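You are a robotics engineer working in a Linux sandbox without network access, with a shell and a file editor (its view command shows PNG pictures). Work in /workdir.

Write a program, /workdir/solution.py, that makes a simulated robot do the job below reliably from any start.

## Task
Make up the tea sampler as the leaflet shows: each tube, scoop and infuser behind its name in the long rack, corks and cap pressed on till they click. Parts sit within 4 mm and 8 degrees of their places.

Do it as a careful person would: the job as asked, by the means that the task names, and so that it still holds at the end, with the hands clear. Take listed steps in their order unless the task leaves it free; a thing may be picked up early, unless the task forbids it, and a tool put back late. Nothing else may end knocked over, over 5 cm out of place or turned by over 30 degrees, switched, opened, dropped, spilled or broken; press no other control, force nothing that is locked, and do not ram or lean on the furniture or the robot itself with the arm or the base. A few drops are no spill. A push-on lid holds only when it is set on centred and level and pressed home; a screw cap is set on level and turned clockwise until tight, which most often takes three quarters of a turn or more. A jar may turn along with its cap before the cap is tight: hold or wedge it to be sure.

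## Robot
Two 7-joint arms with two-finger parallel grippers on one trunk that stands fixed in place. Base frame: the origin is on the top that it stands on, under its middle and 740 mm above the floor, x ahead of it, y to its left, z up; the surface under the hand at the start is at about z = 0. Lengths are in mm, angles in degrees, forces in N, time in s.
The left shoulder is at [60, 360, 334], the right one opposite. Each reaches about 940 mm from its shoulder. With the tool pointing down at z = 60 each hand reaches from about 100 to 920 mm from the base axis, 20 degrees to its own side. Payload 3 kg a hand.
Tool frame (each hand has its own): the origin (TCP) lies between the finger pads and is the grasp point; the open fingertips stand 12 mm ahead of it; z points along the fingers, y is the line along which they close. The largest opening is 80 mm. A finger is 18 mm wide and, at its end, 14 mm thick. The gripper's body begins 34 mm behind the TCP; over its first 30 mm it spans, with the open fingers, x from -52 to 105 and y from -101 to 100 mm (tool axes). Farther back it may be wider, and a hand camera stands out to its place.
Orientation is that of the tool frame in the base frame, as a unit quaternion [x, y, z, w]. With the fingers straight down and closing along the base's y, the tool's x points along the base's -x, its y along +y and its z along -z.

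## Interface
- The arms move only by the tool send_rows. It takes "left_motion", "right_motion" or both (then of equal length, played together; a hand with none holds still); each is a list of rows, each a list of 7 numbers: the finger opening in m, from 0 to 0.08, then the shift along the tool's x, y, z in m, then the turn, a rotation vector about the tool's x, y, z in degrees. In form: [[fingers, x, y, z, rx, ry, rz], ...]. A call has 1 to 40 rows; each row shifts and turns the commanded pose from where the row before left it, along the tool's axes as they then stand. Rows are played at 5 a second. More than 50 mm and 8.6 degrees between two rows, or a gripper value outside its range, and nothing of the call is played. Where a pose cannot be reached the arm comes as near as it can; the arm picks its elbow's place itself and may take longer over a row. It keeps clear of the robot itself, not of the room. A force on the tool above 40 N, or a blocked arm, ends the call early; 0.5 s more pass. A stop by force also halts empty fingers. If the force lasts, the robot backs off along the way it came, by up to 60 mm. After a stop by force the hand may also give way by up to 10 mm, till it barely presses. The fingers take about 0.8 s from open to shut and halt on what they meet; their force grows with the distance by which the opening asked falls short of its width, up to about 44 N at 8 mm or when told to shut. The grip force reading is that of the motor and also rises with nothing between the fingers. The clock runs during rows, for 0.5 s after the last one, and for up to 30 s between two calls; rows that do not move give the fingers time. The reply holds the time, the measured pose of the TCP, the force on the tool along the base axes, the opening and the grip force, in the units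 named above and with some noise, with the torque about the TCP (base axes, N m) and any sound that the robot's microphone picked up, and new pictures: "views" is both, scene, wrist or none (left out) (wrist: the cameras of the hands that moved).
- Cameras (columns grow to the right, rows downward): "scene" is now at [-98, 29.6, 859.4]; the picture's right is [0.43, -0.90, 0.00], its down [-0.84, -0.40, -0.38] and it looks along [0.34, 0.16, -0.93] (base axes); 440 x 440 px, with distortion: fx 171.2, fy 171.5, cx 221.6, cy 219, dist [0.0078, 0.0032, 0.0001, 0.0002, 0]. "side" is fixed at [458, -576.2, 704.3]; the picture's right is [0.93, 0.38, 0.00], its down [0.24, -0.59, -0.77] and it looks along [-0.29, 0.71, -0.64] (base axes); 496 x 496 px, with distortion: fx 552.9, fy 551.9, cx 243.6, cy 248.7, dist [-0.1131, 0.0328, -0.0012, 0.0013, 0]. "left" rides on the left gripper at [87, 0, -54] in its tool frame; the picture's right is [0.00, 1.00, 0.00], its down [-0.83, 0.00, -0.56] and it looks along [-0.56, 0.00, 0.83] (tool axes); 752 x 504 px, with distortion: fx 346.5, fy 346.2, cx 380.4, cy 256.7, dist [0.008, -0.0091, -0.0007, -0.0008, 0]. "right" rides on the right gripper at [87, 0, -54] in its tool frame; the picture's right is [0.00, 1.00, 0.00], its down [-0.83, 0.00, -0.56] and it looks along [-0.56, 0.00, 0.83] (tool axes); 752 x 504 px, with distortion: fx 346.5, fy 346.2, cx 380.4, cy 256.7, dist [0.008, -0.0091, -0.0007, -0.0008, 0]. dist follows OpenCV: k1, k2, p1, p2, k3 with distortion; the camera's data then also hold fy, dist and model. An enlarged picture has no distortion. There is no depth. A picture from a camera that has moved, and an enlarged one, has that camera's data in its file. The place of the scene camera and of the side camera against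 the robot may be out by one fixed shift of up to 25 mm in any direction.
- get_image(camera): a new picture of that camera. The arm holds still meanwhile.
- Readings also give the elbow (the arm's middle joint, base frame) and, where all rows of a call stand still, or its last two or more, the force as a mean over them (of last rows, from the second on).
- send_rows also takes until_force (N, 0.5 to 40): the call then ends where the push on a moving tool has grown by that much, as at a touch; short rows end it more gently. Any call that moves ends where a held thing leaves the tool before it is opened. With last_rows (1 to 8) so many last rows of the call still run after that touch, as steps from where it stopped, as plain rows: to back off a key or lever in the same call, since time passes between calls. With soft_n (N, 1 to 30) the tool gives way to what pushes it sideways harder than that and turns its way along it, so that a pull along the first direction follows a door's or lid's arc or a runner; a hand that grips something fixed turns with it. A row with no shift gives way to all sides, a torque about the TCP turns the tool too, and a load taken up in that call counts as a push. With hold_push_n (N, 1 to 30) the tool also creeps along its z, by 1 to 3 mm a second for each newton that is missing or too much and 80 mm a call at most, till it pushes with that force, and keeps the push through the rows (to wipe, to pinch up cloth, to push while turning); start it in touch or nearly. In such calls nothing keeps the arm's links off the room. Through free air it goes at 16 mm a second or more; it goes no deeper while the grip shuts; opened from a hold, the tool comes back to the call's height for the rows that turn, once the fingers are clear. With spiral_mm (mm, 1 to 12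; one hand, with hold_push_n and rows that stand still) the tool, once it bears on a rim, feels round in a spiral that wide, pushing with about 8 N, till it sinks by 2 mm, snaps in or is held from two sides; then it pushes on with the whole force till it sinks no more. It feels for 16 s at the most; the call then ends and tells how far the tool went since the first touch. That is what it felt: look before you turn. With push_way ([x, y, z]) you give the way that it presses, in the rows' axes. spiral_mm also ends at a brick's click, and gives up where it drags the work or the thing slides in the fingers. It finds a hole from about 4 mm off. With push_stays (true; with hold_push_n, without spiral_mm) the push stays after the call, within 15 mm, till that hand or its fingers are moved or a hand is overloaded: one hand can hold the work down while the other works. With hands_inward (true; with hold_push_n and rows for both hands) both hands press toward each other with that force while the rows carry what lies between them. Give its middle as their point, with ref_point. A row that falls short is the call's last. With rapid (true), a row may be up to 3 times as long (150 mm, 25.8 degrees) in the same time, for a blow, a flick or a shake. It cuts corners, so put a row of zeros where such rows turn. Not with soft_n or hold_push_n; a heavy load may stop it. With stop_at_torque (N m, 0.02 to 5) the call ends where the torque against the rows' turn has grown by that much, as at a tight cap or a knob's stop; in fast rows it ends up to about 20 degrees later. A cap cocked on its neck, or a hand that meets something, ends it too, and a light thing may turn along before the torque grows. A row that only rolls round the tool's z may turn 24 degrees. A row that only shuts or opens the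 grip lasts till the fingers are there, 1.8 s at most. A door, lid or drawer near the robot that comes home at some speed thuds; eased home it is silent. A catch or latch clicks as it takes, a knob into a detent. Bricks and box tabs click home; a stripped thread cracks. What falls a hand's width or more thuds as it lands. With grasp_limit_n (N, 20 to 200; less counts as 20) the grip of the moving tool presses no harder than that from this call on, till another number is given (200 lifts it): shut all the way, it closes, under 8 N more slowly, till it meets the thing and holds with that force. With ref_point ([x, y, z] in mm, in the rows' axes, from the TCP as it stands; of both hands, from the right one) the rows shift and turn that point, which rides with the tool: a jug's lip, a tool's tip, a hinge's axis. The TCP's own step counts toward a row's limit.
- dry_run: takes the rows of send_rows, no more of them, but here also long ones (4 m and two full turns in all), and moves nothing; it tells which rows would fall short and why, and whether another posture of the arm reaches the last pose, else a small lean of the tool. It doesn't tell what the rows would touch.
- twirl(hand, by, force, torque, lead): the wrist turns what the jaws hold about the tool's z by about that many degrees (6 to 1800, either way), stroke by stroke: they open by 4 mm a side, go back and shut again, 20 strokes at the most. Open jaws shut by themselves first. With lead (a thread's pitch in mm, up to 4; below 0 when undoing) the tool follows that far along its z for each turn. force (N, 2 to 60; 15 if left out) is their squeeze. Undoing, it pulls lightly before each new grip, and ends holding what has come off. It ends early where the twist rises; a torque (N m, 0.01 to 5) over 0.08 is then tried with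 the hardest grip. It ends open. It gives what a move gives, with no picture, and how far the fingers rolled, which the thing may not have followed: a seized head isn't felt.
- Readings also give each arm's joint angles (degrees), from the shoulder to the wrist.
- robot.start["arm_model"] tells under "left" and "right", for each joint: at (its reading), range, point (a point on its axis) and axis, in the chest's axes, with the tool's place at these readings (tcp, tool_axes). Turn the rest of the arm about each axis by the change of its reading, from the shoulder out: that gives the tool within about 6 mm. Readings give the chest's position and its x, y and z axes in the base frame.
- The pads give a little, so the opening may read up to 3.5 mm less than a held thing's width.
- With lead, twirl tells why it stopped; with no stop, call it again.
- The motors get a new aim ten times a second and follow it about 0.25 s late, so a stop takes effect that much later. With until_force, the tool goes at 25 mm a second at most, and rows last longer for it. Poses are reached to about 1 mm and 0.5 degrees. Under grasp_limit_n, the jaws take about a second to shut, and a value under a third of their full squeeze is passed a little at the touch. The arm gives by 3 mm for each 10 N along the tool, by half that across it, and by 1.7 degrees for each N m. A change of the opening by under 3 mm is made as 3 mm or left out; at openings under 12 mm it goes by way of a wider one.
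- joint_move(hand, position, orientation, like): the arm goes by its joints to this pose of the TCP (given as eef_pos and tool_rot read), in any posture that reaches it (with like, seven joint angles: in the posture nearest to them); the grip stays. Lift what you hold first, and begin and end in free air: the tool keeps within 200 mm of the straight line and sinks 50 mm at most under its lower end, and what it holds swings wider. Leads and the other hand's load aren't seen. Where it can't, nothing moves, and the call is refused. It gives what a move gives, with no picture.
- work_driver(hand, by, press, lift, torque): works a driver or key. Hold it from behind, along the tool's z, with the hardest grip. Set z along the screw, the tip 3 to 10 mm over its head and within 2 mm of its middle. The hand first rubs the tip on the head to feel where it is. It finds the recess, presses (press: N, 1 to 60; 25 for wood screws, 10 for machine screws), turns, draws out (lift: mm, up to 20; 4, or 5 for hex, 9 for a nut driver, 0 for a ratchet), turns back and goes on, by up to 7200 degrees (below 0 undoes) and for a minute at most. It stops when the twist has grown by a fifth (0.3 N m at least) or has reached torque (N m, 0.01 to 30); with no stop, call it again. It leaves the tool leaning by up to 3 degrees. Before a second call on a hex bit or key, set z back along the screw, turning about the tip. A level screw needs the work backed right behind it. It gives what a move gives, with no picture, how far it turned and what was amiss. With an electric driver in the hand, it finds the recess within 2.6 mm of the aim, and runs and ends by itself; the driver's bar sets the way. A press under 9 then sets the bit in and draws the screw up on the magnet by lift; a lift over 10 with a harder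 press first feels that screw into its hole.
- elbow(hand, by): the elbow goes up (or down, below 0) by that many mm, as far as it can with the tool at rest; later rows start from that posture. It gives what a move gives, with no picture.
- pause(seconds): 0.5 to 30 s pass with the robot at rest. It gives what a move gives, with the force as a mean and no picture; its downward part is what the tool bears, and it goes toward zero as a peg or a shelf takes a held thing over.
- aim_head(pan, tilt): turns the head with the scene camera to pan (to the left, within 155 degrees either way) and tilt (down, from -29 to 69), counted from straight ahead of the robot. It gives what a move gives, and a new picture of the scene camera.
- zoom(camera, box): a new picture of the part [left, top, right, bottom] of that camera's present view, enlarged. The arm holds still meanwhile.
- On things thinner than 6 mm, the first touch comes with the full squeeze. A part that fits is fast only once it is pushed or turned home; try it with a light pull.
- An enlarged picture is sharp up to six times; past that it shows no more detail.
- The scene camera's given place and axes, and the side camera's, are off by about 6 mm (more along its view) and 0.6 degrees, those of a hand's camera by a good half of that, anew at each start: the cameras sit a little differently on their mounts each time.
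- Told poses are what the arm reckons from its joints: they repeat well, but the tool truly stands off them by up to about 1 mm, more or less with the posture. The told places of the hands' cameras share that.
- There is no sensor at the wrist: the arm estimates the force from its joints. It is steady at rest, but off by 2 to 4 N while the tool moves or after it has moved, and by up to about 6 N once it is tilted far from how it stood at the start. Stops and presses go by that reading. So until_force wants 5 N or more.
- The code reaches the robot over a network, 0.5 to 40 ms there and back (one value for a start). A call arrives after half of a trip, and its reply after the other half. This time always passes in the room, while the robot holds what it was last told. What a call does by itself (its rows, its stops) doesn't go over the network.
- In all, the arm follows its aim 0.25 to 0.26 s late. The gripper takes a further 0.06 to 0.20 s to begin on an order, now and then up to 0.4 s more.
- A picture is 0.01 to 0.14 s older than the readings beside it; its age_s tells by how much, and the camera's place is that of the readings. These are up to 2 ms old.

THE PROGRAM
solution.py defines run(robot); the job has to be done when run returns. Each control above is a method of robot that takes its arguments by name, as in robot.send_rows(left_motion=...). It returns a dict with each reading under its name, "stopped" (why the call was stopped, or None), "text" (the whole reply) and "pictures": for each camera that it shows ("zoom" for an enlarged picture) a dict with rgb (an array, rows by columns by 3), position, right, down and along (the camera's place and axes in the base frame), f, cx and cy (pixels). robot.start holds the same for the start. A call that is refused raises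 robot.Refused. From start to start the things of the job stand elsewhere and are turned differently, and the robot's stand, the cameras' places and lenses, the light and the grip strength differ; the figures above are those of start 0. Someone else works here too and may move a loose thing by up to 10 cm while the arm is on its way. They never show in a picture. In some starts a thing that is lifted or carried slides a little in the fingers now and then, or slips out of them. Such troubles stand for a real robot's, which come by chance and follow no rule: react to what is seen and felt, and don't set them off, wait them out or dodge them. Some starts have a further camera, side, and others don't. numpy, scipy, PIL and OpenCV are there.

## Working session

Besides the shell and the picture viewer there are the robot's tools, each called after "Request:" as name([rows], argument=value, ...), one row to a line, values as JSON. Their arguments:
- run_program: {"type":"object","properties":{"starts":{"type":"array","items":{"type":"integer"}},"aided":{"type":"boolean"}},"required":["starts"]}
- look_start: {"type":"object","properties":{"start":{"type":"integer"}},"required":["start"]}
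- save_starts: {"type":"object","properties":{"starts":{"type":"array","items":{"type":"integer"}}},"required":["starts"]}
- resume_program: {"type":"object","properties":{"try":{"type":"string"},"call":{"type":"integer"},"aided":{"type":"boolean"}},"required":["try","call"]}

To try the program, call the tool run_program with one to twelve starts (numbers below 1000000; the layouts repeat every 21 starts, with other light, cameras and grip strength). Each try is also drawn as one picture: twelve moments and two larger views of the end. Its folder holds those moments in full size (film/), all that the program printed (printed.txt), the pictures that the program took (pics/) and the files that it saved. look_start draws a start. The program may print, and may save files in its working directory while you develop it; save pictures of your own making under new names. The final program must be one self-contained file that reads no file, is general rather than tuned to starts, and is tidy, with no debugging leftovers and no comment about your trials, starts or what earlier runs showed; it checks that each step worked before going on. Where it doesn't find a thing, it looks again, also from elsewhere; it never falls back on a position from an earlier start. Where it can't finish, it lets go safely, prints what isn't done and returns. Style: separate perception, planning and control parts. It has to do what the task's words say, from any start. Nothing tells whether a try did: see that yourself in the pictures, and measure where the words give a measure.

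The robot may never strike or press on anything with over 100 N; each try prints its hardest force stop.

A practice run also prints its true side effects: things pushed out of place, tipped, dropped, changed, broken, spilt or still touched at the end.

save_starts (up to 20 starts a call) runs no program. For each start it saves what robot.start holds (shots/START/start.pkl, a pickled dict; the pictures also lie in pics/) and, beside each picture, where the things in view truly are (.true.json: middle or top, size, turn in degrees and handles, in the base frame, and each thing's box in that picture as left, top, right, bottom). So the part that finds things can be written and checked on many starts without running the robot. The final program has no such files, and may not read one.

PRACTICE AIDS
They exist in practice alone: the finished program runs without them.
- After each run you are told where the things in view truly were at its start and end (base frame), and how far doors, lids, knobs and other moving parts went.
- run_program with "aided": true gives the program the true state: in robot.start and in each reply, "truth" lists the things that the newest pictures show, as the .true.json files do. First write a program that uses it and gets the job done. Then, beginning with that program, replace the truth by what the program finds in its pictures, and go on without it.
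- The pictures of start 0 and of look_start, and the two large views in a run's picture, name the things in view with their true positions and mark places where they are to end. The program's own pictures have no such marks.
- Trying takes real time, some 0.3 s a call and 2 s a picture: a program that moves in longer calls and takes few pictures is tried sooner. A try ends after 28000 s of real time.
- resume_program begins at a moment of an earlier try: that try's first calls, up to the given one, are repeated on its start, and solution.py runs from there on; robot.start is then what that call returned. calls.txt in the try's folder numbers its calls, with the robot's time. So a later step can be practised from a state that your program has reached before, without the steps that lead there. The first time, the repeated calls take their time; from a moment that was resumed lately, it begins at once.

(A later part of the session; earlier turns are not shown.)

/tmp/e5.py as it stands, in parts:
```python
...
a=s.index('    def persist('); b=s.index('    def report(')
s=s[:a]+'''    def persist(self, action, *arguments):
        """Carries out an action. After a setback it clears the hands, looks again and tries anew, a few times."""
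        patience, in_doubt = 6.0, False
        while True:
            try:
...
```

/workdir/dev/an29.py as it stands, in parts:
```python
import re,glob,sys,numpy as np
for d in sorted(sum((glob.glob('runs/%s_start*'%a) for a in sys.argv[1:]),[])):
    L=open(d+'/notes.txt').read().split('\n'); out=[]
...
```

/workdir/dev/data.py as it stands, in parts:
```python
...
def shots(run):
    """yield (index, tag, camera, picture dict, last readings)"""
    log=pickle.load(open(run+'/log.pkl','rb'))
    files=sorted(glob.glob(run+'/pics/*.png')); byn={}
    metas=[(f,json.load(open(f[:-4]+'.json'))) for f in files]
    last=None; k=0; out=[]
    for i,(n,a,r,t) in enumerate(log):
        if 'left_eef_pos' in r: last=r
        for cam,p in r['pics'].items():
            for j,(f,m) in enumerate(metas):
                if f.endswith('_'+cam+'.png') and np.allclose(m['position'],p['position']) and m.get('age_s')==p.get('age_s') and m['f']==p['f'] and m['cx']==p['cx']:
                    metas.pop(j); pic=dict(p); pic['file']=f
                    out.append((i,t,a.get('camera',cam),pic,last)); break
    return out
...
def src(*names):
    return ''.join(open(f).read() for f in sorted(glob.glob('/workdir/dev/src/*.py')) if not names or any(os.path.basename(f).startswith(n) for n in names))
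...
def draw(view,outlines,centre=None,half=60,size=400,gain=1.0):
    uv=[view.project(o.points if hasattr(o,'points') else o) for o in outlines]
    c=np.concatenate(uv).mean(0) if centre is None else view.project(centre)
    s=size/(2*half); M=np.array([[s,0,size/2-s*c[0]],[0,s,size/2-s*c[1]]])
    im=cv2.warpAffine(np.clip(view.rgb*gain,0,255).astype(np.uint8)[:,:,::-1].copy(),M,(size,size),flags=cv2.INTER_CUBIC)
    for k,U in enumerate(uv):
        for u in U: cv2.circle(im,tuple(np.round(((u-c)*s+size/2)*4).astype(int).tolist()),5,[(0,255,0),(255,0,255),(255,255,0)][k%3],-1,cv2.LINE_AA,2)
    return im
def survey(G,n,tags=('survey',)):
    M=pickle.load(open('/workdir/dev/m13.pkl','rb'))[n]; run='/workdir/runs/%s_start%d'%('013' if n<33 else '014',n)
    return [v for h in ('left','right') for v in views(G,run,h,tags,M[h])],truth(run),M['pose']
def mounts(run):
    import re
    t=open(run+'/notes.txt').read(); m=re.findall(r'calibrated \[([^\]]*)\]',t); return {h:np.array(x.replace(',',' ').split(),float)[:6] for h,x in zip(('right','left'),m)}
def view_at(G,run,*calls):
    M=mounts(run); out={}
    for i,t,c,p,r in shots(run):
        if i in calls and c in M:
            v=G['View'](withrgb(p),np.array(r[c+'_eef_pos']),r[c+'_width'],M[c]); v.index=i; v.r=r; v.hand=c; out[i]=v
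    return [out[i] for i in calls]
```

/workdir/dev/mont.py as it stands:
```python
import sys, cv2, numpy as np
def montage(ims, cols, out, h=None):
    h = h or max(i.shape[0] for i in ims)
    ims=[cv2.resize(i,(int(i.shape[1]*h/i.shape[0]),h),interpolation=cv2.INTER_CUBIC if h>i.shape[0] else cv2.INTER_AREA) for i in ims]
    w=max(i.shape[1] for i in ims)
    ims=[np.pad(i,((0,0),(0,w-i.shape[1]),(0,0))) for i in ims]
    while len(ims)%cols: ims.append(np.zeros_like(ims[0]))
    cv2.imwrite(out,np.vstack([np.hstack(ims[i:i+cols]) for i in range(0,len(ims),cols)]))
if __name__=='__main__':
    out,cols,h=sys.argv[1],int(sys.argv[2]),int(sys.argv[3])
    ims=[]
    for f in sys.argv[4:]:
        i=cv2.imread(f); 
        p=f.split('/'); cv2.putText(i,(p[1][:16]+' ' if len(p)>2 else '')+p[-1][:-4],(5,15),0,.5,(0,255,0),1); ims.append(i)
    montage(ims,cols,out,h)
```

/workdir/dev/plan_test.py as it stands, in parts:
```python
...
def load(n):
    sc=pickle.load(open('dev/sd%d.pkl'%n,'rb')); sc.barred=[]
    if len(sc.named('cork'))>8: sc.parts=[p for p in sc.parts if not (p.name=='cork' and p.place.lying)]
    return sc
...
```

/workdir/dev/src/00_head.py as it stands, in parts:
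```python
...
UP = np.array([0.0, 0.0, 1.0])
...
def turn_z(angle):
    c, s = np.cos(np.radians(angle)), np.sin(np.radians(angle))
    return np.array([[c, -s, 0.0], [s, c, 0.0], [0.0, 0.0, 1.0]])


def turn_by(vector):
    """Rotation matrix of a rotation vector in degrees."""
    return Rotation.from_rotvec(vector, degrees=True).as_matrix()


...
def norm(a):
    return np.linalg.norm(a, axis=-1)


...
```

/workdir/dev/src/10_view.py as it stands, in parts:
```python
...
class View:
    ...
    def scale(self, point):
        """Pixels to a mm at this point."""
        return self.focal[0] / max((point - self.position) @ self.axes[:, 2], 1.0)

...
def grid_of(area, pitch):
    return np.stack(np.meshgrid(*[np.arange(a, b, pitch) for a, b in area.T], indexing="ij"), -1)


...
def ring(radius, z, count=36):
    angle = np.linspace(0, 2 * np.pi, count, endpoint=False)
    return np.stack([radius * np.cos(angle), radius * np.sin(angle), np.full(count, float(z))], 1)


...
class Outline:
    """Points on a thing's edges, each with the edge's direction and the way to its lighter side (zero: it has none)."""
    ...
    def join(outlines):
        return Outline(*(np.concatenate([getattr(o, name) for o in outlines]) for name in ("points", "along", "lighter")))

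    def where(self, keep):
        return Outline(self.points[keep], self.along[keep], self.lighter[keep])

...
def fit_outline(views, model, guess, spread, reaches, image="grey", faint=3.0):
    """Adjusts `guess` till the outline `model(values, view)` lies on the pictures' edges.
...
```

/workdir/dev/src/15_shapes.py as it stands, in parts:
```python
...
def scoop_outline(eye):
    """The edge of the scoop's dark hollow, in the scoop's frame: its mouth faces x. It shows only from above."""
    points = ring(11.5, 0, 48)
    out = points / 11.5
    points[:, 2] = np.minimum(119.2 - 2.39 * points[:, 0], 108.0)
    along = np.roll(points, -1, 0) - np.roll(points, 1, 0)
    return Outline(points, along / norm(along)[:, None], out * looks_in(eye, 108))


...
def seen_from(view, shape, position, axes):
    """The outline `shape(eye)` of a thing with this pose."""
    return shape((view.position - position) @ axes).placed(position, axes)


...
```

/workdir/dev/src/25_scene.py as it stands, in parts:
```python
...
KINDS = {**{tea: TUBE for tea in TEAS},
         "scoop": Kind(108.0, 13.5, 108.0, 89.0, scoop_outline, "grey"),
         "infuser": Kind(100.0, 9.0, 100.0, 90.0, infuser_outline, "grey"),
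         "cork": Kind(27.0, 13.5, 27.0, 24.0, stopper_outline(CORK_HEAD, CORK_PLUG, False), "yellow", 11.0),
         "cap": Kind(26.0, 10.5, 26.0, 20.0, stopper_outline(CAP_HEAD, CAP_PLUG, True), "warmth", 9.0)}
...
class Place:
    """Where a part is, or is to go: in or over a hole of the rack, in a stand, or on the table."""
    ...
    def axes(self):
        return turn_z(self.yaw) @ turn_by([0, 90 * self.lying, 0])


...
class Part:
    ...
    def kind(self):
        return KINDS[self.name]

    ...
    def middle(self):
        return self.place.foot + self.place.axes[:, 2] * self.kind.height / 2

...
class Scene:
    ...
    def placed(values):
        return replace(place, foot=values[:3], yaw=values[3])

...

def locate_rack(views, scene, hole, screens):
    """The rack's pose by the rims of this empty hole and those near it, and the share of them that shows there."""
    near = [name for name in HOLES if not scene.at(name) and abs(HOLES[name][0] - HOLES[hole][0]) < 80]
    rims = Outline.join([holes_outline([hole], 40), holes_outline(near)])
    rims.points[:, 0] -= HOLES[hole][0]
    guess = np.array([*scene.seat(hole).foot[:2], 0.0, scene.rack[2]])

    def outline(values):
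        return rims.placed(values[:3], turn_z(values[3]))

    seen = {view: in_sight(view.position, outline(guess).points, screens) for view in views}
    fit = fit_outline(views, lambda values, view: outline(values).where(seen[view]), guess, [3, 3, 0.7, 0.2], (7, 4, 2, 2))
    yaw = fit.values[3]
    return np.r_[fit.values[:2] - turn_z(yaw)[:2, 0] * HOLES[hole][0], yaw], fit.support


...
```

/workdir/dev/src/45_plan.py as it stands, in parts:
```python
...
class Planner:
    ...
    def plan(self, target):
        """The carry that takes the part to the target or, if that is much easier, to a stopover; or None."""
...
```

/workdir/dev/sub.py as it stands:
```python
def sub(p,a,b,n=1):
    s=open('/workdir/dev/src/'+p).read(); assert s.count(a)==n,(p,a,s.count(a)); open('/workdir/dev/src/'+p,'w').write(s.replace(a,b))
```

```bash
cd /workdir && cat dev/plan_test.py; ls dev/sd*.pkl | wc -l; cat > /tmp/a.py <<'E'
import sys,pickle,glob; sys.path.insert(0,'dev')
from data import *
exec(src()); note=lambda *a:None
np.set_printoptions(suppress=True,linewidth=200,precision=0)
for n in range(21,42):
    d=pickle.load(open('dev/sd%d.pkl'%n,'rb'))
    print(n%21, type(d), end=' ')
    break
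print(d.keys() if isinstance(d,dict) else d.__dict__.keys())
E
python3 /tmp/a.py
```

```text
import sys,time; sys.path.insert(0,'dev')
from data import *
exec(src()); np.set_printoptions(precision=2,suppress=True,linewidth=200)
def load(n):
    sc=pickle.load(open('dev/sd%d.pkl'%n,'rb')); sc.barred=[]
    if len(sc.named('cork'))>8: sc.parts=[p for p in sc.parts if not (p.name=='cork' and p.place.lying)]
    return sc
def sim(n):
    sc=load(n); J={h:PARK for h in HANDS}; out=[]; t0=time.time()
    def do(part,c,end):
        h=c.hold.hand; J[other_hand(h)]=PARK; J[h]=c.put.hover; part.place=c.target
        out.append('%s%s%s%s%s'%(part.name[:2] if part.name!='cork' else 'k',h[0].upper(),c.hold.lean or '',c.hold.tip if c.hold.tip[0] else '','' if c.mark>=.5 else '(%.2f)'%c.mark)+end)
    def move(part,target):
        for k in range(3):
            c=Planner(sc,part,J).plan(target)
            if not c or c.mark<.13: pickle.dump((sc,part,target),open('/tmp/hard_%d_%s_%d.pkl'%(n%21,part.name,len(out)),'wb'))
            if not c: out.append('%s NONE'%part.name[:5]); part.place=target; return
            do(part,c,'' if c.target is target else '>')
            if c.target is target: return
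    for part in [p for p in sc.parts if p.kind.plug]:
        c=early_carry(sc,part,J)
        if c: do(part,c,'!')
    for t in TEAS: move(sc.named(t)[0],sc.seat(t))
    corks=sc.named('cork'); D=norm(np.array([c.middle for c in corks])[:,None]-[sc.seat(t).foot for t in TEAS])**2
    for i,j in sorted(zip(*linear_sum_assignment(D)),key=lambda p:p[1]): move(corks[i],sc.seat(TEAS[j],'cork'))
    for t in ('scoop','infuser'): move(sc.named(t)[0],sc.seat(t))
    move(sc.named('cap')[0],sc.seat('infuser','cap'))
    print(n%21,round(time.time()-t0),' '.join(o for o in out if any(c in o for c in '(!>N')),flush=True)
if __name__=='__main__':
  for n in map(int,sys.argv[1:]): sim(n)
21
0 <class '__main__.Scene'> dict_keys(['rack', 'ground', 'parts', 'stands', 'leaflets', 'barred'])
```

```bash
cd /workdir && OMP_NUM_THREADS=1 python3 dev/an31.py | cut -c1-250
```

```text
017_start44 330 l [-67. -15.  88. 142.  72.  32. -93.] [ -91.   17.  107.  146.   14.   53. -124.] clr,dev,sink,ma,mb,self,l,l,w [43. 28. 16. 32. 28. 21.  4.  7. 26.]
017_start44 331 l [-67. -15.  88. 142.  72.  32. -93.] [ -78.    9.   97.  143.   30.   45. -117.] clr,dev,sink,ma,mb,self,l,l,w [43. 13.  4. 32. 31. 21.  4.  7. 26.]
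017_start44 332 l [-67. -15.  88. 142.  72.  32. -93.] [ -88.   19.   96.  143.   10.   53. -124.] clr,dev,sink,ma,mb,self,l,l,w [43. 18.  3. 32. 31. 21.  4.  7. 26.]
017_start49 222 r [ 26. -44.   2. 129.  -1.  65. -96.] [  0. -62.   0. 100.   0.  65.   0.] clr,dev,sink,ma,mb,self,l,l,w [37. 57.  0. 45. 37. 15.  4.  7. 37.]
018_start50 3 r [ 18. -13.   6. 126.   1.  67.  23.] [  0. -45.   0.  80.   0.  70.   0.] clr,dev,sink,ma,mb,self,l,l,w [ 71. 127.   0.  48.  54.  49.   4.   7.  80.]
018_start60 231 l [ 97.   8. -90. 128.  16.  57. -42.] [103. -19. -71. 124.  -3.  64. -93.] clr,dev,sink,ma,mb,self,l,l,w [37. 21.  0. 46. 50. 15.  4.  7. 26.]
018_start60 232 l [ 97.   8. -90. 128.  16.  57. -42.] [ 112.  -29.  -69.  136.  -17.   67. -124.] clr,dev,sink,ma,mb,self,l,l,w [37. 28. 15. 46. 38. 15.  4.  7. 26.]
018_start60 233 l [ 97.   8. -90. 128.  16.  57. -42.] [ 100.  -23.  -71.  133.  -10.   64. -117.] clr,dev,sink,ma,mb,self,l,l,w [37. 19.  9. 46. 41. 15.  4.  7. 26.]
018_start60 234 l [ 97.   8. -90. 128.  16.  57. -42.] [ 108.  -28.  -69.  137.  -18.   67. -132.] clr,dev,sink,ma,mb,self,l,l,w [37. 25. 21. 46. 37. 15.  4.  7. 26.]
018_start60 235 l [ 97.   8. -90. 128.  16.  57. -42.] [ 101.  -21.  -72.  134.   -7.   58. -105.] clr,dev,sink,ma,mb,self,l,l,w [37. 18. 11. 46. 40. 15.  4.  7. 26.]
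3262
clr [ 2. 19. 29. 53. 80. 86. 92.]
dev [  0.   0.   1.  21.  92. 117. 127.]
sink [ 0.  0.  0.  0.  8. 15. 39.]
ma [ 2.  2. 12. 42. 72. 80. 84.]
mb [ 5.  9. 14. 41. 71. 81. 84.]
self [ 2. 15. 15. 35. 60. 66. 70.]
```

```bash
cd /workdir && cat > /tmp/a.py <<'E'
import sys,pickle,glob; sys.path.insert(0,'dev')
from data import *
exec(src()); note=lambda *a:None
np.set_printoptions(suppress=True,linewidth=200,precision=0)
for n in range(21,42):
    d=pickle.load(open('dev/sd%d.pkl'%n,'rb'))
    S=[p for p in d.parts if p.kind.plug]
    print(n%21, d.rack, ' '.join('%s%d,%d'%('' if p.name=='cork' else 'C',*p.middle[:2]) for p in sorted(S,key=lambda p:p.middle[0])))
E
python3 /tmp/a.py
```

```text
0 [203. 181. -93.] 16,223 C61,-80 75,61 95,230 113,-119 297,259 298,181 355,62 388,484
1 [266.   0. -91.] C80,-171 80,136 145,147 176,-26 226,302 353,-122 357,-50 394,151 467,384
2 [308. 224. -88.] 84,-161 152,447 172,193 176,88 C183,-63 399,270 418,187 464,-29 465,400
3 [260. 320. -90.] 88,78 C133,72 137,201 150,138 159,269 380,111 418,521 421,190 529,556
4 [277. 241. -86.] C84,127 88,223 135,249 169,92 375,158 403,16 404,277 460,-31 510,-66
5 [247.  76. -87.] C69,-119 91,71 133,-26 214,-257 347,51 353,160 373,217 422,311 425,185
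6 [266.  19. -88.] 137,91 140,255 150,-29 170,-348 C184,-204 356,97 361,36 386,-64 391,170
7 [228. -20. -83.] 85,-125 C93,-176 115,52 331,-35 333,59 352,146 382,-101 418,-261 455,-85
8 [259.  20.  88.] 49,-160 133,-105 136,-56 162,55 C200,-201 207,256 369,61 403,152 412,-233
9 [269. 232. -88.] 45,77 147,164 149,227 C191,-1 372,380 377,86 415,435 422,240 444,-58
10 [288. -20. -80.] 56,-103 100,-53 107,-121 118,-202 126,181 144,236 C149,-247 277,-251 489,-273
11 [246. 319. -93.] 24,194 135,240 C179,44 224,-95 356,532 362,300 433,400 444,491 492,10
12 [266. 104. -89.] 29,-152 87,83 114,22 C137,-24 167,398 170,194 358,140 389,297 402,-46
13 [276. 120. -81.] 47,-129 97,224 121,40 159,93 172,454 C183,-127 446,-14 454,55 455,309
14 [ 297.   27. -101.] 27,-165 C145,-226 146,29 394,462 398,-221 416,-97 422,99 444,-30 455,341
15 [287. 229. -94.] C114,16 119,184 150,100 154,-79 182,510 386,92 392,406 401,291 431,224
16 [260. 219. -90.] 56,150 123,167 C160,-4 165,231 358,566 391,311 396,113 433,45 453,380
17 [252.  34. -91.] 140,211 149,-2 163,65 C197,-248 343,-114 350,190 393,-3 419,-250 450,-142
18 [ 306.  211. -102.] 58,-111 C155,1 167,236 182,57 402,-153 441,380 445,15 459,184 460,299
19 [260. -33.  82.] 45,79 C125,-264 143,98 206,355 208,262 371,-57 396,13 424,-162 447,-222
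20 [260.  28. -91.] -18,-131 82,48 92,-22 103,-109 143,-14 C181,-144 348,-29 430,-114 460,140
```

```bash
cd /workdir && cat > dev/an35.py <<'E'
import sys,re; sys.path.insert(0,'dev')
from data import *
for run in sorted(sum((glob.glob('runs/%s_start*'%r) for r in sys.argv[1:]),[])):
    if not os.path.exists(run+'/log.pkl'): continue
    log=pickle.load(open(run+'/log.pkl','rb')); N=open(run+'/notes.txt').read().split('\n')
    c=[l for l in N if 'CARRY scoop' in l]
    if not c: continue
    i0=int(c[0].split()[0]); i1=int(([l for l in N if 'CARRY infuser' in l] or ['99999'])[0].split()[0])
    print(run[5:],[re.sub(r'.*to ','',x) for x in c])
    out=[]
    for i,(n,k,r,t) in enumerate(log):
        if (i==0 or i0<=i<=i1) and r.get('truth'):
            s=[x for x in r['truth'] if 'scoop' in str(x.get('name',x))]; rk=[x for x in r['truth'] if 'rack' in str(x.get('name',''))]
            if s: out.append((i,s[0].get('turn',s[0])))
    print('   ',out, [x.get('turn') for x in log[0][2]['truth'] if 'rack' in x.get('name','')], [l.split(' ',2)[2][:5] for l in N if ' grip ' in l and i0<=int(l.split()[0])<=i1])
E
python3 dev/an35.py 018 | cut -c1-260
```

```text
018_start43 ["scoop ('right', 0, False, (0, 0)) -120.0 -120.0 1.0 1.0 1.0"]
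    [(0, {'name': 'tea scoop', 'centre': [386.0, 310.0, 60.0], 'size': [27.0, 27.0, 108.0], 'yaw': -101.0, 'tilt': 0, 'foot_top_z': [6.0, 114.0]}), (543, {'name': 'tea scoop', 'centre': [386.0, 310.0, 60.0], 'size': [27.0, 27.0, 108.0], 'yaw': -101.0, 'tilt': 
018_start47 ["None ('right', 15, False, (0, 0)) -150.0 -150.0 0.65 1.0 1.0", "scoop ('right', -15, False, (0, 0)) -60.0 -60.0 0.67 1.0 0.83"]
    [(0, {'name': 'tea scoop', 'centre': [345.0, 407.0, 60.0], 'size': [27.0, 27.0, 108.0], 'yaw': -101.0, 'tilt': 0, 'foot_top_z': [6.0, 114.0]}), (511, {'name': 'tea scoop', 'centre': [345.0, 407.0, 60.0], 'size': [27.0, 27.0, 108.0], 'yaw': -101.0, 'tilt': 
018_start50 ["scoop ('left', 15, False, (0, 0)) 60.0 60.0 0.52 1.0 1.0"]
    [(0, {'name': 'tea scoop', 'centre': [331.0, 380.0, 60.0], 'size': [27.0, 27.0, 108.0], 'yaw': -89.0, 'tilt': 0, 'foot_top_z': [6.0, 114.0]}), (531, {'name': 'tea scoop', 'centre': [331.0, 380.0, 60.0], 'size': [27.0, 27.0, 108.0], 'yaw': -89.0, 'tilt': 0,
018_start56 ["scoop ('right', 0, False, (0, 0)) -120.0 -120.0 1.0 1.0 1.0"]
    [(0, {'name': 'tea scoop', 'centre': [311.0, 342.0, 60.0], 'size': [27.0, 27.0, 108.0], 'yaw': -100.0, 'tilt': 0, 'foot_top_z': [6.0, 114.0]}), (535, {'name': 'tea scoop', 'centre': [311.0, 342.0, 60.0], 'size': [27.0, 27.0, 108.0], 'yaw': -100.0, 'tilt': 
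018_start58 ["scoop ('left', -40, False, (0, 0)) -105.0 -105.0 0.2 1.0 0.0"]
    [(0, {'name': 'tea scoop', 'centre': [258.0, 521.0, 60.0], 'size': [27.0, 27.0, 108.0], 'yaw': -104.0, 'tilt': 0, 'foot_top_z': [6.0, 114.0]}), (575, {'name': 'tea scoop', 'centre': [258.0, 521.0, 60.0], 'size': [27.0, 27.0, 108.0], 'yaw': -104.0, 'tilt': 
018_start59 ["scoop ('right', 5, False, (0, 0)) -120.0 -120.0 0.71 1.0 0.89"]
    [(0, {'name': 'tea scoop', 'centre': [411.0, 355.0, 60.0], 'size': [27.0, 27.0, 108.0], 'yaw': -95.0, 'tilt': 0, 'foot_top_z': [6.0, 114.0]}), (521, {'name': 'tea scoop', 'centre': [411.0, 355.0, 60.0], 'size': [27.0, 27.0, 108.0], 'yaw': -95.0, 'tilt': 0,
018_start60 ["scoop ('left', 15, False, (0, 0)) 60.0 60.0 0.68 1.0 1.0"]
    [(0, {'name': 'tea scoop', 'centre': [263.0, 563.0, 60.0], 'size': [27.0, 27.0, 108.0], 'yaw': -106.0, 'tilt': 0, 'foot_top_z': [6.0, 114.0]}), (625, {'name': 'tea scoop', 'centre': [263.0, 563.0, 60.0], 'size': [27.0, 27.0, 108.0], 'yaw': -106.0, 'tilt': 
018_start63 ["scoop ('left', -50, False, (0, 0)) -120.0 -123.0 0.2 1.0 0.0"]
    [(0, {'name': 'tea scoop', 'centre': [248.0, 519.0, 60.0], 'size': [27.0, 27.0, 108.0], 'yaw': -94.0, 'tilt': 0, 'foot_top_z': [6.0, 114.0]}), (586, {'name': 'tea scoop', 'centre': [248.0, 519.0, 60.0], 'size': [27.0, 27.0, 108.0], 'yaw': -94.0, 'tilt': 0,
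018_start72 ["scoop ('left', -45, False, (0, 0)) -105.0 -105.0 0.2 1.0 0.0"]
    [(0, {'name': 'tea scoop', 'centre': [220.0, 576.0, 60.0], 'size': [27.0, 27.0, 108.0], 'yaw': -89.0, 'tilt': 0, 'foot_top_z': [6.0, 114.0]}), (519, {'name': 'tea scoop', 'centre': [220.0, 576.0, 60.0], 'size': [27.0, 27.0, 108.0], 'yaw': -89.0, 'tilt': 0,
018_start73 ["scoop ('right', 0, False, (0, 0)) -120.0 -120.0 1.0 1.0 1.0"]
    [(0, {'name': 'tea scoop', 'centre': [319.0, 301.0, 60.0], 'size': [27.0, 27.0, 108.0], 'yaw': -89.0, 'tilt': 0, 'foot_top_z': [6.0, 114.0]}), (512, {'name': 'tea scoop', 'centre': [319.0, 301.0, 60.0], 'size': [27.0, 27.0, 108.0], 'yaw': -89.0, 'tilt': 0,
018_start74 ["scoop ('left', -25, False, (0, 0)) -120.0 -117.0 0.6 1.0 0.5"]
    [(0, {'name': 'tea scoop', 'centre': [311.0, 666.0, 60.0], 'size': [27.0, 27.0, 108.0], 'yaw': -92.0, 'tilt': 0, 'foot_top_z': [6.0, 114.0]}), (643, {'name': 'tea scoop', 'centre': [311.0, 666.0, 60.0], 'size': [27.0, 27.0, 108.0], 'yaw': -92.0, 'tilt': 0,
```

```bash
cd /workdir && cat > dev/an35.py <<'E'
import sys,re; sys.path.insert(0,'dev')
from data import *
for run in sorted(sum((glob.glob('runs/%s_start*'%r) for r in sys.argv[1:]),[])):
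    if not os.path.exists(run+'/log.pkl'): continue
    log=pickle.load(open(run+'/log.pkl','rb')); N=open(run+'/notes.txt').read().split('\n')
    c=[l for l in N if 'CARRY scoop' in l]
    if not c: continue
    i0=int(c[0].split()[0]); i1=int(([l for l in N if 'CARRY infuser' in l] or ['99999'])[0].split()[0])
    out=[]
    for i,(n,k,r,t) in enumerate(log):
        if (i==0 or i0<=i<=i1) and r.get('truth'):
            s=[x for x in r['truth'] if 'scoop' in x['name']]
            if s:
                e='%d/%d'%(s[0]['yaw'],s[0]['tilt'])
                if not out or out[-1]!=e: out.append(e)
    print(run[5:],[re.sub(r".*to |, False, \(0, 0\)|'",'',x)[:36] for x in c],' '.join(out),'rack', [x.get('yaw') for x in log[0][2]['truth'] if 'long' in x['name']], [l.split()[2] for l in N if ' grip ' in l and i0<=int(l.split()[0])<=i1])
E
python3 dev/an35.py 018 017 | cut -c1-200; grep -A14 "CARRY scoop" runs/018_start74/notes.txt | cut -c1-150
```

```text
017_start45 ['scoop (left, 30) 60.0 63.0 0.69 1.0 '] -80/0 -79/1 -79/2 -72/2 -87/2 -86/2 -86/3 -86/2 -86/3 -86/2 -86/3 -86/2 -86/0 rack [] ['24.8']
017_start49 ['scoop (right, 0) -120.0 -120.0 1.0 1', 'scoop (right, 0) -120.0 -120.0 1.0 1', 'scoop (right, 0) -120.0 -120.0 1.0 1'] -102/0 rack [] []
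017_start52 ['scoop (right, 0) -120.0 -120.0 1.0 1'] -89/0 -88/1 -79/1 -79/2 -78/2 -78/1 -78/0 rack [] ['24.9']
017_start54 ['scoop (left, 60) 69.0 66.0 0.42 1.0 ', 'scoop (left, 60) 69.0 66.0 0.42 1.0 ', 'scoop (left, 60) 69.0 66.0 0.42 1.0 '] -117/0 rack [] []
017_start61 ['scoop (left, 0) 75.0 75.0 0.64 1.0 1'] -103/0 -180/0 84/4 86/7 86/6 86/5 86/4 86/5 178/5 -100/5 -100/6 -100/7 -100/6 -100/7 -100/8 -100/9 -99/10 rack [] ['25.2']
018_start43 ['scoop (right, 0) -120.0 -120.0 1.0 1'] -101/0 -100/1 -100/2 -90/2 -90/0 rack [] ['24.8']
018_start47 ['None (right, 15) -150.0 -150.0 0.65 ', 'scoop (right, -15) -60.0 -60.0 0.67 '] -101/0 -42/0 -11/0 -11/1 -12/1 -45/0 -87/0 -88/0 -88/1 -88/0 rack [] ['25.0', '25.4']
018_start50 ['scoop (left, 15) 60.0 60.0 0.52 1.0 '] -89/0 -88/1 -87/3 -149/3 143/3 114/6 101/5 89/3 89/0 rack [] ['24.8']
018_start56 ['scoop (right, 0) -120.0 -120.0 1.0 1'] -100/0 -101/1 -100/2 -100/0 rack [] ['25.1']
018_start58 ['scoop (left, -40) -105.0 -105.0 0.2 '] -104/0 -104/1 -98/2 -94/2 -90/1 -90/3 -90/0 rack [] ['25.3']
018_start59 ['scoop (right, 5) -120.0 -120.0 0.71 '] -95/0 -95/1 -91/1 -91/2 -90/0 rack [] ['25.0']
018_start60 ['scoop (left, 15) 60.0 60.0 0.68 1.0 '] -106/0 -105/2 -108/3 -100/3 -100/4 -100/3 -100/0 rack [] ['24.5']
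018_start63 ['scoop (left, -50) -120.0 -123.0 0.2 '] -94/0 -94/1 -93/2 -96/8 -94/17 -95/2 -95/3 -95/0 rack [] ['25.1']
018_start72 ['scoop (left, -45) -105.0 -105.0 0.2 '] -89/0 -89/1 -88/1 -87/3 -88/0 rack [] ['25.3']
018_start73 ['scoop (right, 0) -120.0 -120.0 1.0 1'] -89/0 -88/0 -80/1 -79/1 -79/2 -79/0 rack [] ['24.8']
018_start74 ['scoop (left, -25) -120.0 -117.0 0.6 '] -92/0 -91/1 -91/2 -90/2 -91/3 -89/3 -85/4 -85/3 rack [] ['25.0']
643 CARRY scoop [310. 665.   6.] to scoop ('left', -25, False, (0, 0)) -120.0 -117.0 0.6 1.0 0.5
643 route right 2
645 route left 4
650 see scoop [ 1.  0. -0.] 0.73
653 see scoop [-0.1 -0.1 -0.1] 0.67
657 grip 25.0 [ 0.1 -0.8  1. ] [-2.79  1.4  -0.04] 32.7
659 route left 4
664 rack [0.2 0.2 0. ] 1.0
668 rack [-0.1 -0.3  0. ] 1.0
670 feel (0.0, 0.0) [-0.9  1.4  1.7] [-1.1  1.6  0.2]
673 see scoop [-2.8  0.  -0. ] 0.25
674 route left 8
683 see scoop [-0.8 -0.9 -0. ] 0.12
683 route left 3
687 see scoop [0.3 3.2 0. ] 0.35
```

```bash
cd /workdir && cat > /tmp/a.py <<'E'
import sys,re; sys.path.insert(0,'dev')
from data import *
exec(src()); np.set_printoptions(precision=1,suppress=True,linewidth=200)
log=pickle.load(open('runs/018_start74/log.pkl','rb'))
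for i in list(range(655,700))+[len(log)-1]:
    n,k,r,t=log[i]
    s=[x for x in r.get('truth') or [] if 'scoop' in x['name']]
    if 'left_eef_pos' in r and n=='send_rows': print(i,np.array(r['left_eef_pos']),r['left_width'],np.array(r['left_ft_force']),s and (s[0]['centre'],s[0]['yaw'],s[0]['tilt']))
print([x for x in log[-1][2]['truth'] or [] if 'rack' in x['name']][:1])
E
python3 /tmp/a.py | cut -c1-200; grep -A30 "CARRY scoop" runs/018_start74/notes.txt | tail -16| cut -c1-150
```

```text
656 [311.  664.3  98.4] 37.8 [-2.3  1.1 -0.7] ([311.0, 666.0, 60.0], -92.0, 0)
657 [310.8 664.4  98.7] 25.0 [-3.3  1.6  0.2] ([312.0, 665.0, 60.0], -91.0, 1)
658 [310.8 664.3 148.1] 24.6 [-0.3  1.3 -1.4] ([312.0, 664.0, 109.0], -91.0, 2)
659 [309.6 664.  242.8] 24.6 [-1.4  2.5 -1. ] ([311.0, 664.0, 204.0], -91.0, 2)
664 [253.9 482.4 241.5] 24.6 [-0.3  2.1 -0.6] ([256.0, 482.0, 202.0], -89.0, 3)
666 [253.7 483.2 183.8] 24.3 [-1.4  2.4 -0.4] ([256.0, 482.0, 144.0], -85.0, 4)
668 [253.7 482.8 183.5] 24.3 [-1.4  2.2 -0.4] ([256.0, 482.0, 144.0], -85.0, 4)
669 [251.1 484.1 149.5] 24.3 [-0.4  1.4 -2.5] ([253.0, 483.0, 110.0], -85.0, 4)
670 [250.6 484.8 105.4] 24.3 [-1.1  1.6  0.2] ([253.0, 483.0, 66.0], -85.0, 4)
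671 [250.7 483.9 105.3] 38.4 [-0.7  1.4 -0.4] ([253.0, 484.0, 66.0], -85.0, 3)
672 [250.5 484.  183.7] 38.4 [-1.1  2.8 -2.8] ([253.0, 484.0, 66.0], -85.0, 3)
673 [250.6 484.  183.4] 38.4 [-1.2  2.8 -2.8] ([253.0, 484.0, 66.0], -85.0, 3)
674 [252.8 482.5 241.6] 38.4 [ 0.2  2.2 -1.8] ([253.0, 484.0, 66.0], -85.0, 3)
683 [200.6 481.7 310. ] 79.7 [ 0.1  1.6 -0.2] ([253.0, 484.0, 66.0], -85.0, 3)
687 [216.2 443.9 310.6] 79.7 [-0.2 -0.3 -1.6] ([253.0, 484.0, 66.0], -85.0, 3)
690 [236.  532.3 310.6] 79.7 [-0.1  2.6  0.3] ([253.0, 484.0, 66.0], -85.0, 3)
694 [ 270.1  359.9 1009.3] 79.7 [ 3.   3.7 -0.2] ([253.0, 484.0, 66.0], -85.0, 3)
696 [ 270.   360.  1009.3] 79.7 [ 3.2  3.7 -0.3] ([253.0, 484.0, 66.0], -85.0, 3)
697 [ 270.   360.  1009.3] 79.7 [ 3.1  3.6 -0.2] ([253.0, 484.0, 66.0], -85.0, 3)
698 [ 270.   360.  1009.3] 79.7 [ 3.1  3.7 -0.3] ([253.0, 484.0, 66.0], -85.0, 3)
[{'name': 'sampler rack', 'centre': [246.0, 319.0, 21.0], 'size': [376.0, 90.0, 42.0], 'yaw': -93.0, 'tilt': 0, 'foot_top_z': [0.0, 42.0]}]
687 route left 2
690 see scoop [-2.5  3.7 -0.1] 0.62
690 CARRY infuser [362.   6.   6.] to infuser ('right', 0, False, (0, 0)) -120.0 -90.0 1.0 1.0 1.0
690 route left 1
691 route right 2
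694 see infuser [-0.1  0.2 -0.1] 1.0
697 see infuser [ 0.1 -0.1 -0.1] 1.0
701 grip 17.9 [ 0.1 -0.5 -0.3] [0.76 0.67 0.99] 32.7
703 route right 1
705 rack [-0.6  0.2  0. ] 1.0
709 rack [ 0.  -0.1  0. ] 1.0
711 feel (0.0, 0.0) [0.  0.5 1.7] [ 1.5 -0.2  0.7]
714 see infuser [-0.1  0.8  0. ] 0.89
715 CARRY cap [179.  44.  -0.] to infuser ('right', 0, False, (0, 0)) 75.0 -90.0 1.0 1.0 1.0
715 route right 1
717 see cap [-0.2  1.  -0.2] 1.0
```

```bash
cd /workdir && cat > dev/an36.py <<'E'
import sys,re; sys.path.insert(0,'dev')
from data import *
from mont import *
exec(src()); np.set_printoptions(precision=1,suppress=True,linewidth=200)
ims=[]
for run in sorted(glob.glob('runs/018_start*')):
    N=open(run+'/notes.txt').read().split('\n')
    calls=[int(l.split()[0]) for l in N if 'see scoop' in l]
    if not calls: continue
    out=[]
    for v in view_at(globals(),run,*calls):
        s=[x for x in v.r['truth'] if 'scoop' in x['name']]
        if not s: continue
        s=s[0]; foot=np.array(s['centre'])-[0,0,54]; yaw=s['yaw']-90
        def outline(x,view): return seen_from(view,scoop_outline,x[:3],turn_z(x[3]))
        res=[]
        for d in (-6,6):
            f=fit_outline([v],outline,[*foot,yaw+d],[4,4,.7,15],np.geomspace(6*v.scale(foot+100*UP),2,5))
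            res.append(f)
        eye=(v.position-foot)@turn_z(yaw)
        out.append('az%4d el%3d: %4.1f %4.1f s%.2f'%(np.degrees(np.arctan2(eye[1],eye[0])),np.degrees(np.arctan2(eye[2]-100,norm(eye[:2]))),res[0].values[3]-yaw,res[1].values[3]-yaw,res[0].support))
        if run[-2:] in ('74','50','43'): ims.append(draw(v,[outline(res[0].values,v)],half=24*v.scale(foot+100*UP),size=300,gain=1.3))
    print(run[-2:],' | '.join(out))
while len(ims)%4: ims.append(0*ims[0])
cv2.imwrite('v/a.png',np.vstack([np.hstack(ims[i:i+4]) for i in range(0,len(ims),4)]))
E
OMP_NUM_THREADS=1 python3 dev/an36.py | cut -c1-250
```

```text
43 az  61 el 64: -0.5  0.2 s0.85 | az  61 el 45:  3.7  4.1 s0.73 | az  58 el 53:  3.0  3.5 s0.77
47 az  28 el 59:  2.2  2.9 s1.00 | az  29 el 36:  4.0  4.3 s0.83 | az  29 el 43:  3.2  3.5 s0.85 | az 118 el 71: -8.2 -7.1 s0.85 | az 118 el 59: -5.7 -5.0 s0.75 | az 117 el 64: -6.9 -6.3 s0.73
50 az-121 el 59:  5.6  6.3 s0.75 | az-122 el 36:  5.5  6.2 s0.65 | az-120 el 46:  6.1  6.4 s0.81
56 az  61 el 64: -0.2  0.7 s0.96 | az  60 el 45:  2.7  3.0 s0.81 | az  58 el 54:  2.2  2.5 s0.85
58 az  75 el 81: -12.1 -9.0 s1.00 | az  73 el 75: -4.9  0.1 s0.88 | az  67 el 74: -1.3  2.5 s0.96
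59 az  59 el 62:  1.3  2.1 s0.98 | az  59 el 42:  3.4  4.1 s0.44 | az  56 el 51:  1.1  1.7 s0.54
60 az-116 el 59:  7.5  8.5 s0.75 | az-116 el 35:  5.1  7.0 s0.60 | az-116 el 45:  4.9  5.3 s0.77
63 az  49 el 86: -11.4  1.7 s0.94 | az  50 el 83: -5.8 -1.9 s0.69 | az  33 el 83: -7.6 -4.0 s1.00
72 az  79 el 85: -9.8 -1.3 s0.77 | az  80 el 81: -3.6 -1.6 s0.73 | az  69 el 81: -5.9 -2.6 s0.90
73 az  60 el 65:  2.9  3.5 s0.98 | az  60 el 48:  4.4  4.8 s0.81 | az  57 el 55:  3.0  3.3 s0.88
74 az  63 el 75: -0.8  1.8 s0.73 | az  64 el 66:  2.3  3.4 s0.58 | az  57 el 70:  0.6  1.5 s0.54 | az  -2 el 64:  3.4  5.9 s0.69 | az  42 el 64:  0.1  3.1 s0.65 | az -73 el 65: -1.2 -0.4 s0.69
```

View /workdir/v/a.png

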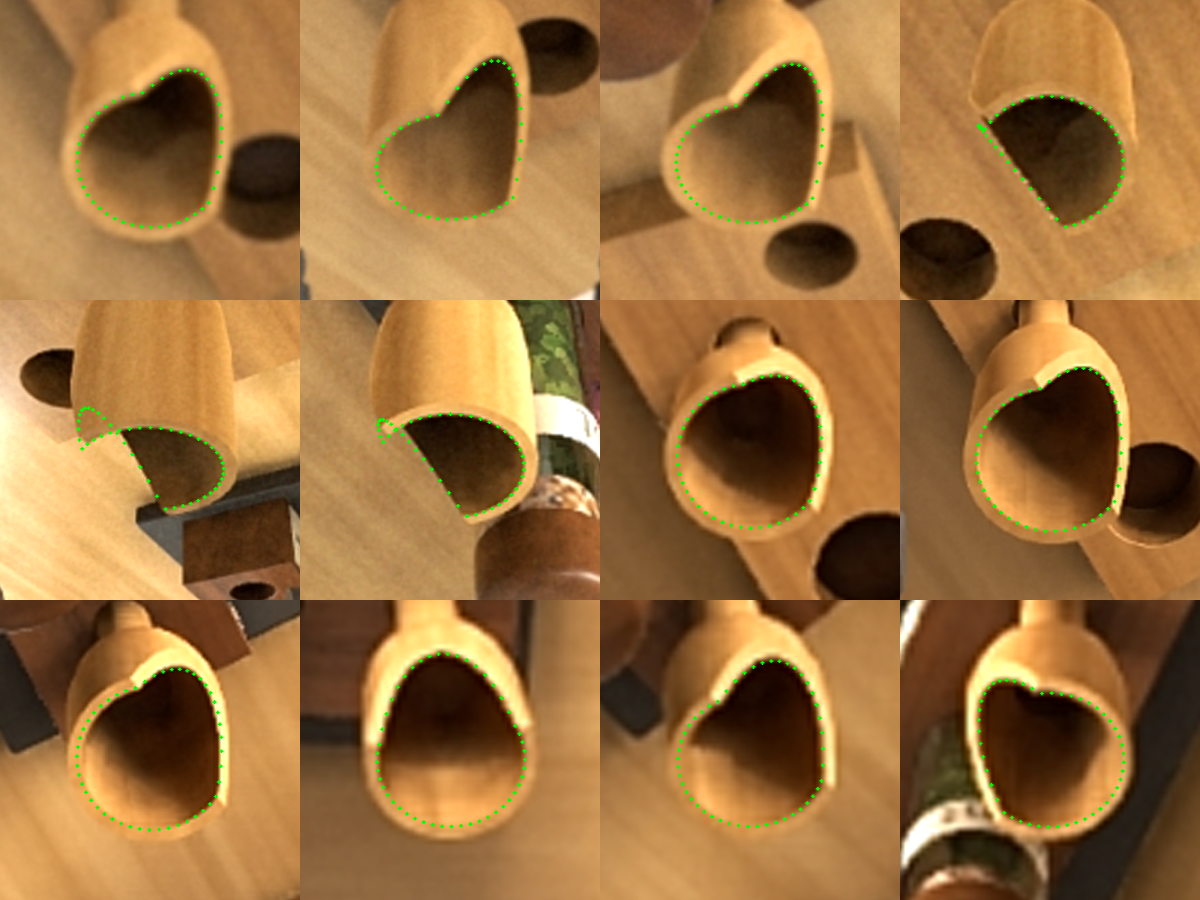

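```bash
cd /workdir && cat > dev/an37.py <<'E'
import sys,re; sys.path.insert(0,'dev')
from data import *
exec(src()); np.set_printoptions(precision=2,suppress=True,linewidth=200)
V=[]
for run in sorted(glob.glob('runs/018_start*')):
    N=open(run+'/notes.txt').read().split('\n')
    calls=[int(l.split()[0]) for l in N if 'see scoop' in l]
    if not calls: continue
    for v in view_at(globals(),run,*calls):
        s=[x for x in v.r['truth'] if 'scoop' in x['name']]
        if not s or s[0]['tilt']>0: continue
        s=s[0]; v.foot=np.array(s['centre'])-[0,0,54]; v.yaw=s['yaw']-90; eye=(v.position-v.foot)@turn_z(v.yaw)
        v.az=np.degrees(np.arctan2(eye[1],eye[0])); v.el=np.degrees(np.arctan2(eye[2]-100,norm(eye[:2])))
        if abs(v.az)<80 and v.el<72: V.append(v)
print(len(V))
def shape(r,z0,k,top):
    points = ring(r, 0, 48); out = points / r
    points[:, 2] = np.minimum(top, top-k*(points[:, 0]-z0))
    along = np.roll(points, -1, 0) - np.roll(points, 1, 0)
    return Outline(points, along / norm(along)[:, None], out)
def model(x,v):
    i=V.index(v); return shape(x[0],x[1],x[2],108.).placed(v.foot+x[3+3*i:6+3*i],turn_z(v.yaw))
f=fit_outline(V,model,np.r_[11.5,4.69,2.39,np.zeros(3*len(V))],[.5,2,.5]+[1.5,1.5,.5]*len(V),(8,5,3,2,2,2,2))
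print(f.values[:3],f.support,f.values[3:].reshape(-1,3).mean(0))
S=shape(*f.values[:3],108.)
for v in V:
    g=[fit_outline([v],lambda x,view:S.placed(x[:3],turn_z(x[3])),[*v.foot,v.yaw+d],[4,4,.7,15],np.geomspace(6*v.scale(v.foot+100*UP),2,5)) for d in (-6,6)]
    print('az%4d el%3d: %4.1f %4.1f s%.2f'%(v.az,v.el,g[0].values[3]-v.yaw,g[1].values[3]-v.yaw,g[0].support))
E
OMP_NUM_THREADS=1 python3 dev/an37.py | cut -c1-250
```

```text
16
[11.34  4.13  2.5 ] 0.9270833333333334 [-0.02 -0.03  0.02]
az  61 el 64: -2.1 -1.7 s1.00
az  61 el 45: -0.1 -0.1 s0.92
az  58 el 53: -0.7 -0.6 s0.85
az  28 el 59: -0.0  0.3 s1.00
az  29 el 36:  0.2  0.3 s1.00
az  29 el 43: -0.1  0.0 s1.00
az  61 el 64: -2.2 -1.9 s1.00
az  60 el 45: -0.7 -0.7 s1.00
az  58 el 54: -1.2 -1.1 s0.98
az  59 el 62: -1.1 -0.8 s1.00
az  59 el 42:  4.1  4.7 s0.48
az  56 el 51: -0.6 -0.5 s0.62
az  60 el 65:  0.4  0.7 s1.00
az  60 el 48:  0.9  0.9 s1.00
az  57 el 55: -0.3 -0.2 s0.96
az  64 el 66:  0.1  0.4 s0.67
```

```bash
cd /workdir && python3 - <<'E'
import sys; sys.path.insert(0,'dev')
from sub import sub
sub('15_shapes.py','''    points = ring(11.5, 0, 48)
    out = points / 11.5
    points[:, 2] = np.minimum(119.2 - 2.39 * points[:, 0], 108.0)
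''','''    out = ring(1.0, 0, 48)
    points = 11.35 * out
    points[:, 2] = np.minimum(118.3 - 2.5 * points[:, 0], 108.0)
''')
sub('25_scene.py','''def locate_rack(''','''def attitude(views, kind, place):
    """How a part is tilted and turned about its foot at `place`: a fit whose values are a rotation vector."""
    def outline(turn, view):
        return seen_from(view, kind.outline, place.foot, turn_by(turn) @ place.axes)

    return max((fit_outline(views, outline, [0, 0, turn], [3, 3, 15], (12, 8, 5, 3, 2, 2), kind.image) for turn in (0, -20, 20)),
               key=lambda fit: fit.support)


def locate_rack(''')
E
cat > /tmp/a.py <<'E'
import sys,re; sys.path.insert(0,'dev')
from data import *
exec(src()); np.set_printoptions(precision=1,suppress=True,linewidth=200)
run='runs/018_start74'; V=view_at(globals(),run,673,683,687,690)
pl=Place(np.array([254.5,481.8,12]),-93-90)
for s in ([0],[1],[2],[3],[1,2],[2,3],[1,3],[1,2,3]):
    f=attitude([V[i] for i in s],KINDS['scoop'],pl); print(s,f.values,round(f.support,2))
E
python3 /tmp/a.py
```

```text
[0] [-2.3 -1.8  8.4] 0.79
[1] [-2.1 -1.9  7.4] 0.69
[2] [-2.3 -1.9  6.7] 0.75
[3] [-2.1 -1.7  8.5] 0.75
[1, 2] [-2.2 -1.9  6.5] 0.72
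[2, 3] [-2.3 -1.8  9.1] 0.75
[1, 3] [-2.2 -1.8 10.1] 0.73
[1, 2, 3] [-2.2 -1.8  9.4] 0.74
```

```bash
cd /workdir && cat dev/an33.py | head -40; cat dev/why4.py; ls runs | grep -E "start(6|27|48)$"
```

```text
import sys,re; sys.path.insert(0,'dev')
from data import *; from mont import montage
exec(src()); np.set_printoptions(precision=0,suppress=True,linewidth=200)
run='runs/018_start62'; L=open(run+'/notes.txt').read().split('\n')
a=[int(l.split()[0]) for l in L if 'SETBACK' in l][0]; b=[int(l.split()[0]) for l in L if 'again' in l][0]
calls=[i for i,t,c,p,r in shots(run) if a<i<=b]; V=view_at(globals(),run,*calls)
grid=grid_of(np.array([[-250.,-800],[700,830]]),2.0); ims=[]
P=[v.plan(grid,0.) for v in V]; cnt=sum(s*1 for c,s in P); st=np.array([np.where(s[...,None],c,np.nan) for c,s in P]); m=np.nan_to_num(np.nanmedian(st,0))
im=m[::-1,::-1,::-1].astype(np.uint8).copy(); c2=(cnt[::-1,::-1]*40).astype(np.uint8)
for x in (-100,0): cv2.line(im,(0,int((700-x)/2)),(900,int((700-x)/2)),(0,255,0),1)
cv2.imwrite('v/a.png',np.vstack([im,np.repeat(c2[...,None],3,2)]))
import sys,time; sys.path.insert(0,'dev')
from data import *
exec(src()); np.set_printoptions(precision=1,suppress=True,linewidth=200)
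for f in sys.argv[1:]:
    sc,part,target=pickle.load(open(f,'rb'))
    n=int(f.split('_')[1])+21; s=pickle.load(open('dev/sc%d.pkl'%n,'rb')); p=min(s.parts,key=lambda p:norm(p.place.foot-part.place.foot))
    if os.environ.get('LATE'): s,p=sc,part
    print(f[10:],p.place.foot,'near',[(q.name,(q.middle-p.middle)[:2].round().tolist()) for q in s.parts if 0<norm((q.middle-p.middle)[:2])<150])
    P=Planner(s,p,{h:PARK for h in HANDS}); solids=[b for b in P.solids if b.distance(p.middle)<200]+[s.ground]; K=KEEP_OUT[-2:]
    for back,up in ((0,0),(0,6),(4,3),(8,-3)):
        R=[]
        for l in range(-70,50,5):
            H=Hold('left',p.kind,p.place,l,False); T=np.arange(-180,180,3.); A=np.array([H.axes(p.place,t) for t in T])
            fw=A[:,:,2]*[1,1,0]; fw/=np.maximum(norm(fw),1e-6)[:,None]
            tcp=H.tcp(p.place,A)-back*fw+up*UP
            F,B=(x@A.swapaxes(1,2)+tcp[:,None] for x in (H.fingers,HAND_BODY))
            g=np.c_[least_distance(F,K)-8,(np.min([k.distance(B) for k in K],0)+np.where(HAND_BODY[:,0]>25,7,np.where(HAND_BODY[:,0]<-25,-5,-1))).min(1),least_distance(B,solids)]
            m=np.minimum(g[:,:2].min(1)+4,2*(g[:,2]-2))
            for i in np.argsort(-m)[:2]:
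                c=[]
                for h in HANDS:
                    Q=postures(h,tcp[i],A[i]); c.append(Space(h,PARK,P.solids).comfort(Q[None],False).max() if len(Q) else -9)
                if max(c)>0: R.append((round(m[i],1),l,T[i],g[i],np.round(c,2)))
        print('  ',back,up,*[' '.join(map(str,r))+' |' for r in sorted(R,key=lambda r:-r[0])[:3:2]])
013_start27
```

Request:
look_start(start=6)

```text
time_s: 0.0
left_eef_pos: [520.8, 307.8, 274.1]
left_tool_rot: [0.001, 1.0, 0.0, 0.0]
left_ft_force: [0.0, 0.0, 0.0]
left_moment: [0.0, 0.0, 0.0]
left_width: 80.0
left_finger_force: 0.1
left_joint angles: [4.1, -10.1, 2.3, 139.2, 0.5, 50.9, 6.0]
left_elbow: [85.8, 355.0, 660.2]
right_eef_pos: [694.5, -360.1, 274.0]
right_tool_rot: [0.0, 1.0, 0.0, 0.0]
right_ft_force: [0.0, 0.0, 0.0]
right_moment: [0.0, 0.0, 0.0]
right_width: 80.0
right_finger_force: 0.1
right_joint angles: [0.4, 17.8, -0.5, 103.4, 0.1, 58.7, -0.1]
right_elbow: [235.1, -358.9, 609.9]
chest position: [0.1, 0.0, 333.8]
chest axes: [[1.0, 0.0, 0.0], [0.0, 1.0, 0.0], [0.0, 0.0, 1.0]]
head pan, tilt: [3.7, 64.0]
pictures: runs/019_start6/pics/000_scene.png, runs/019_start6/pics/000_right.png, runs/019_start6/pics/000_left.png, runs/019_start6/pics/000_side.png
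```

View /workdir/runs/019_start6/pics/000_side.png

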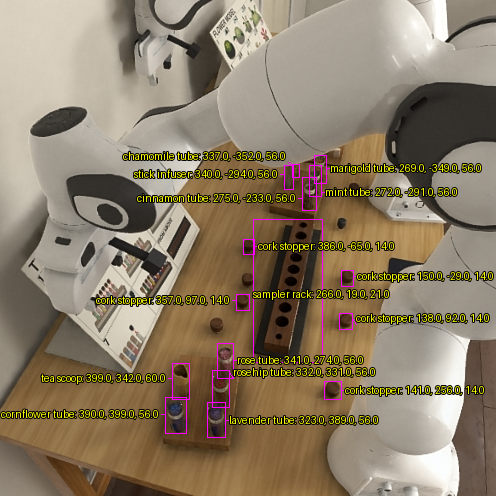

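```bash
cd /workdir && cat > dev/an38.py <<'E'
import sys,re; sys.path.insert(0,'dev')
from data import *
exec(src()); np.set_printoptions(precision=0,suppress=True,linewidth=200)
V,T,pose=survey(globals(),27)
sc=pickle.load(open('dev/sd27.pkl','rb'))
for b in sc.stands: print(b.centre,b.half,np.degrees(np.arctan2(b.axes[1,0],b.axes[0,0])))
for p in sc.parts:
    if p.middle[1]<-150: print(p.name,p.middle)
for t in T:
    if 'stand' in t['name']: print(t)
area=np.array([[-60.,-600],[440,-100]]); grid=grid_of(area,0.6); ims=[]
for v in V:
    c,s=v.plan(grid,0.)
    if s.mean()>.7: ims.append(np.where(s[...,None],c,0)[::-1,::-1,::-1].astype(np.uint8))
print(len(ims)); cv2.imwrite('v/a.png',np.hstack(ims[:2]))
E
python3 dev/an38.py
```

```text
[ 306. -293.    0.] (57, 82, 25.0) -3.155046900256737
[366. 336.   0.] (57, 82, 25.0) 8.825406671713615
marigold [ 269. -349.   56.]
mint [ 272. -291.   56.]
cinnamon [ 276. -233.   56.]
chamomile [ 337. -353.   56.]
infuser [ 340. -295.   56.]
cap [ 184. -205.   13.]
cork [ 170. -348.   14.]
3
```

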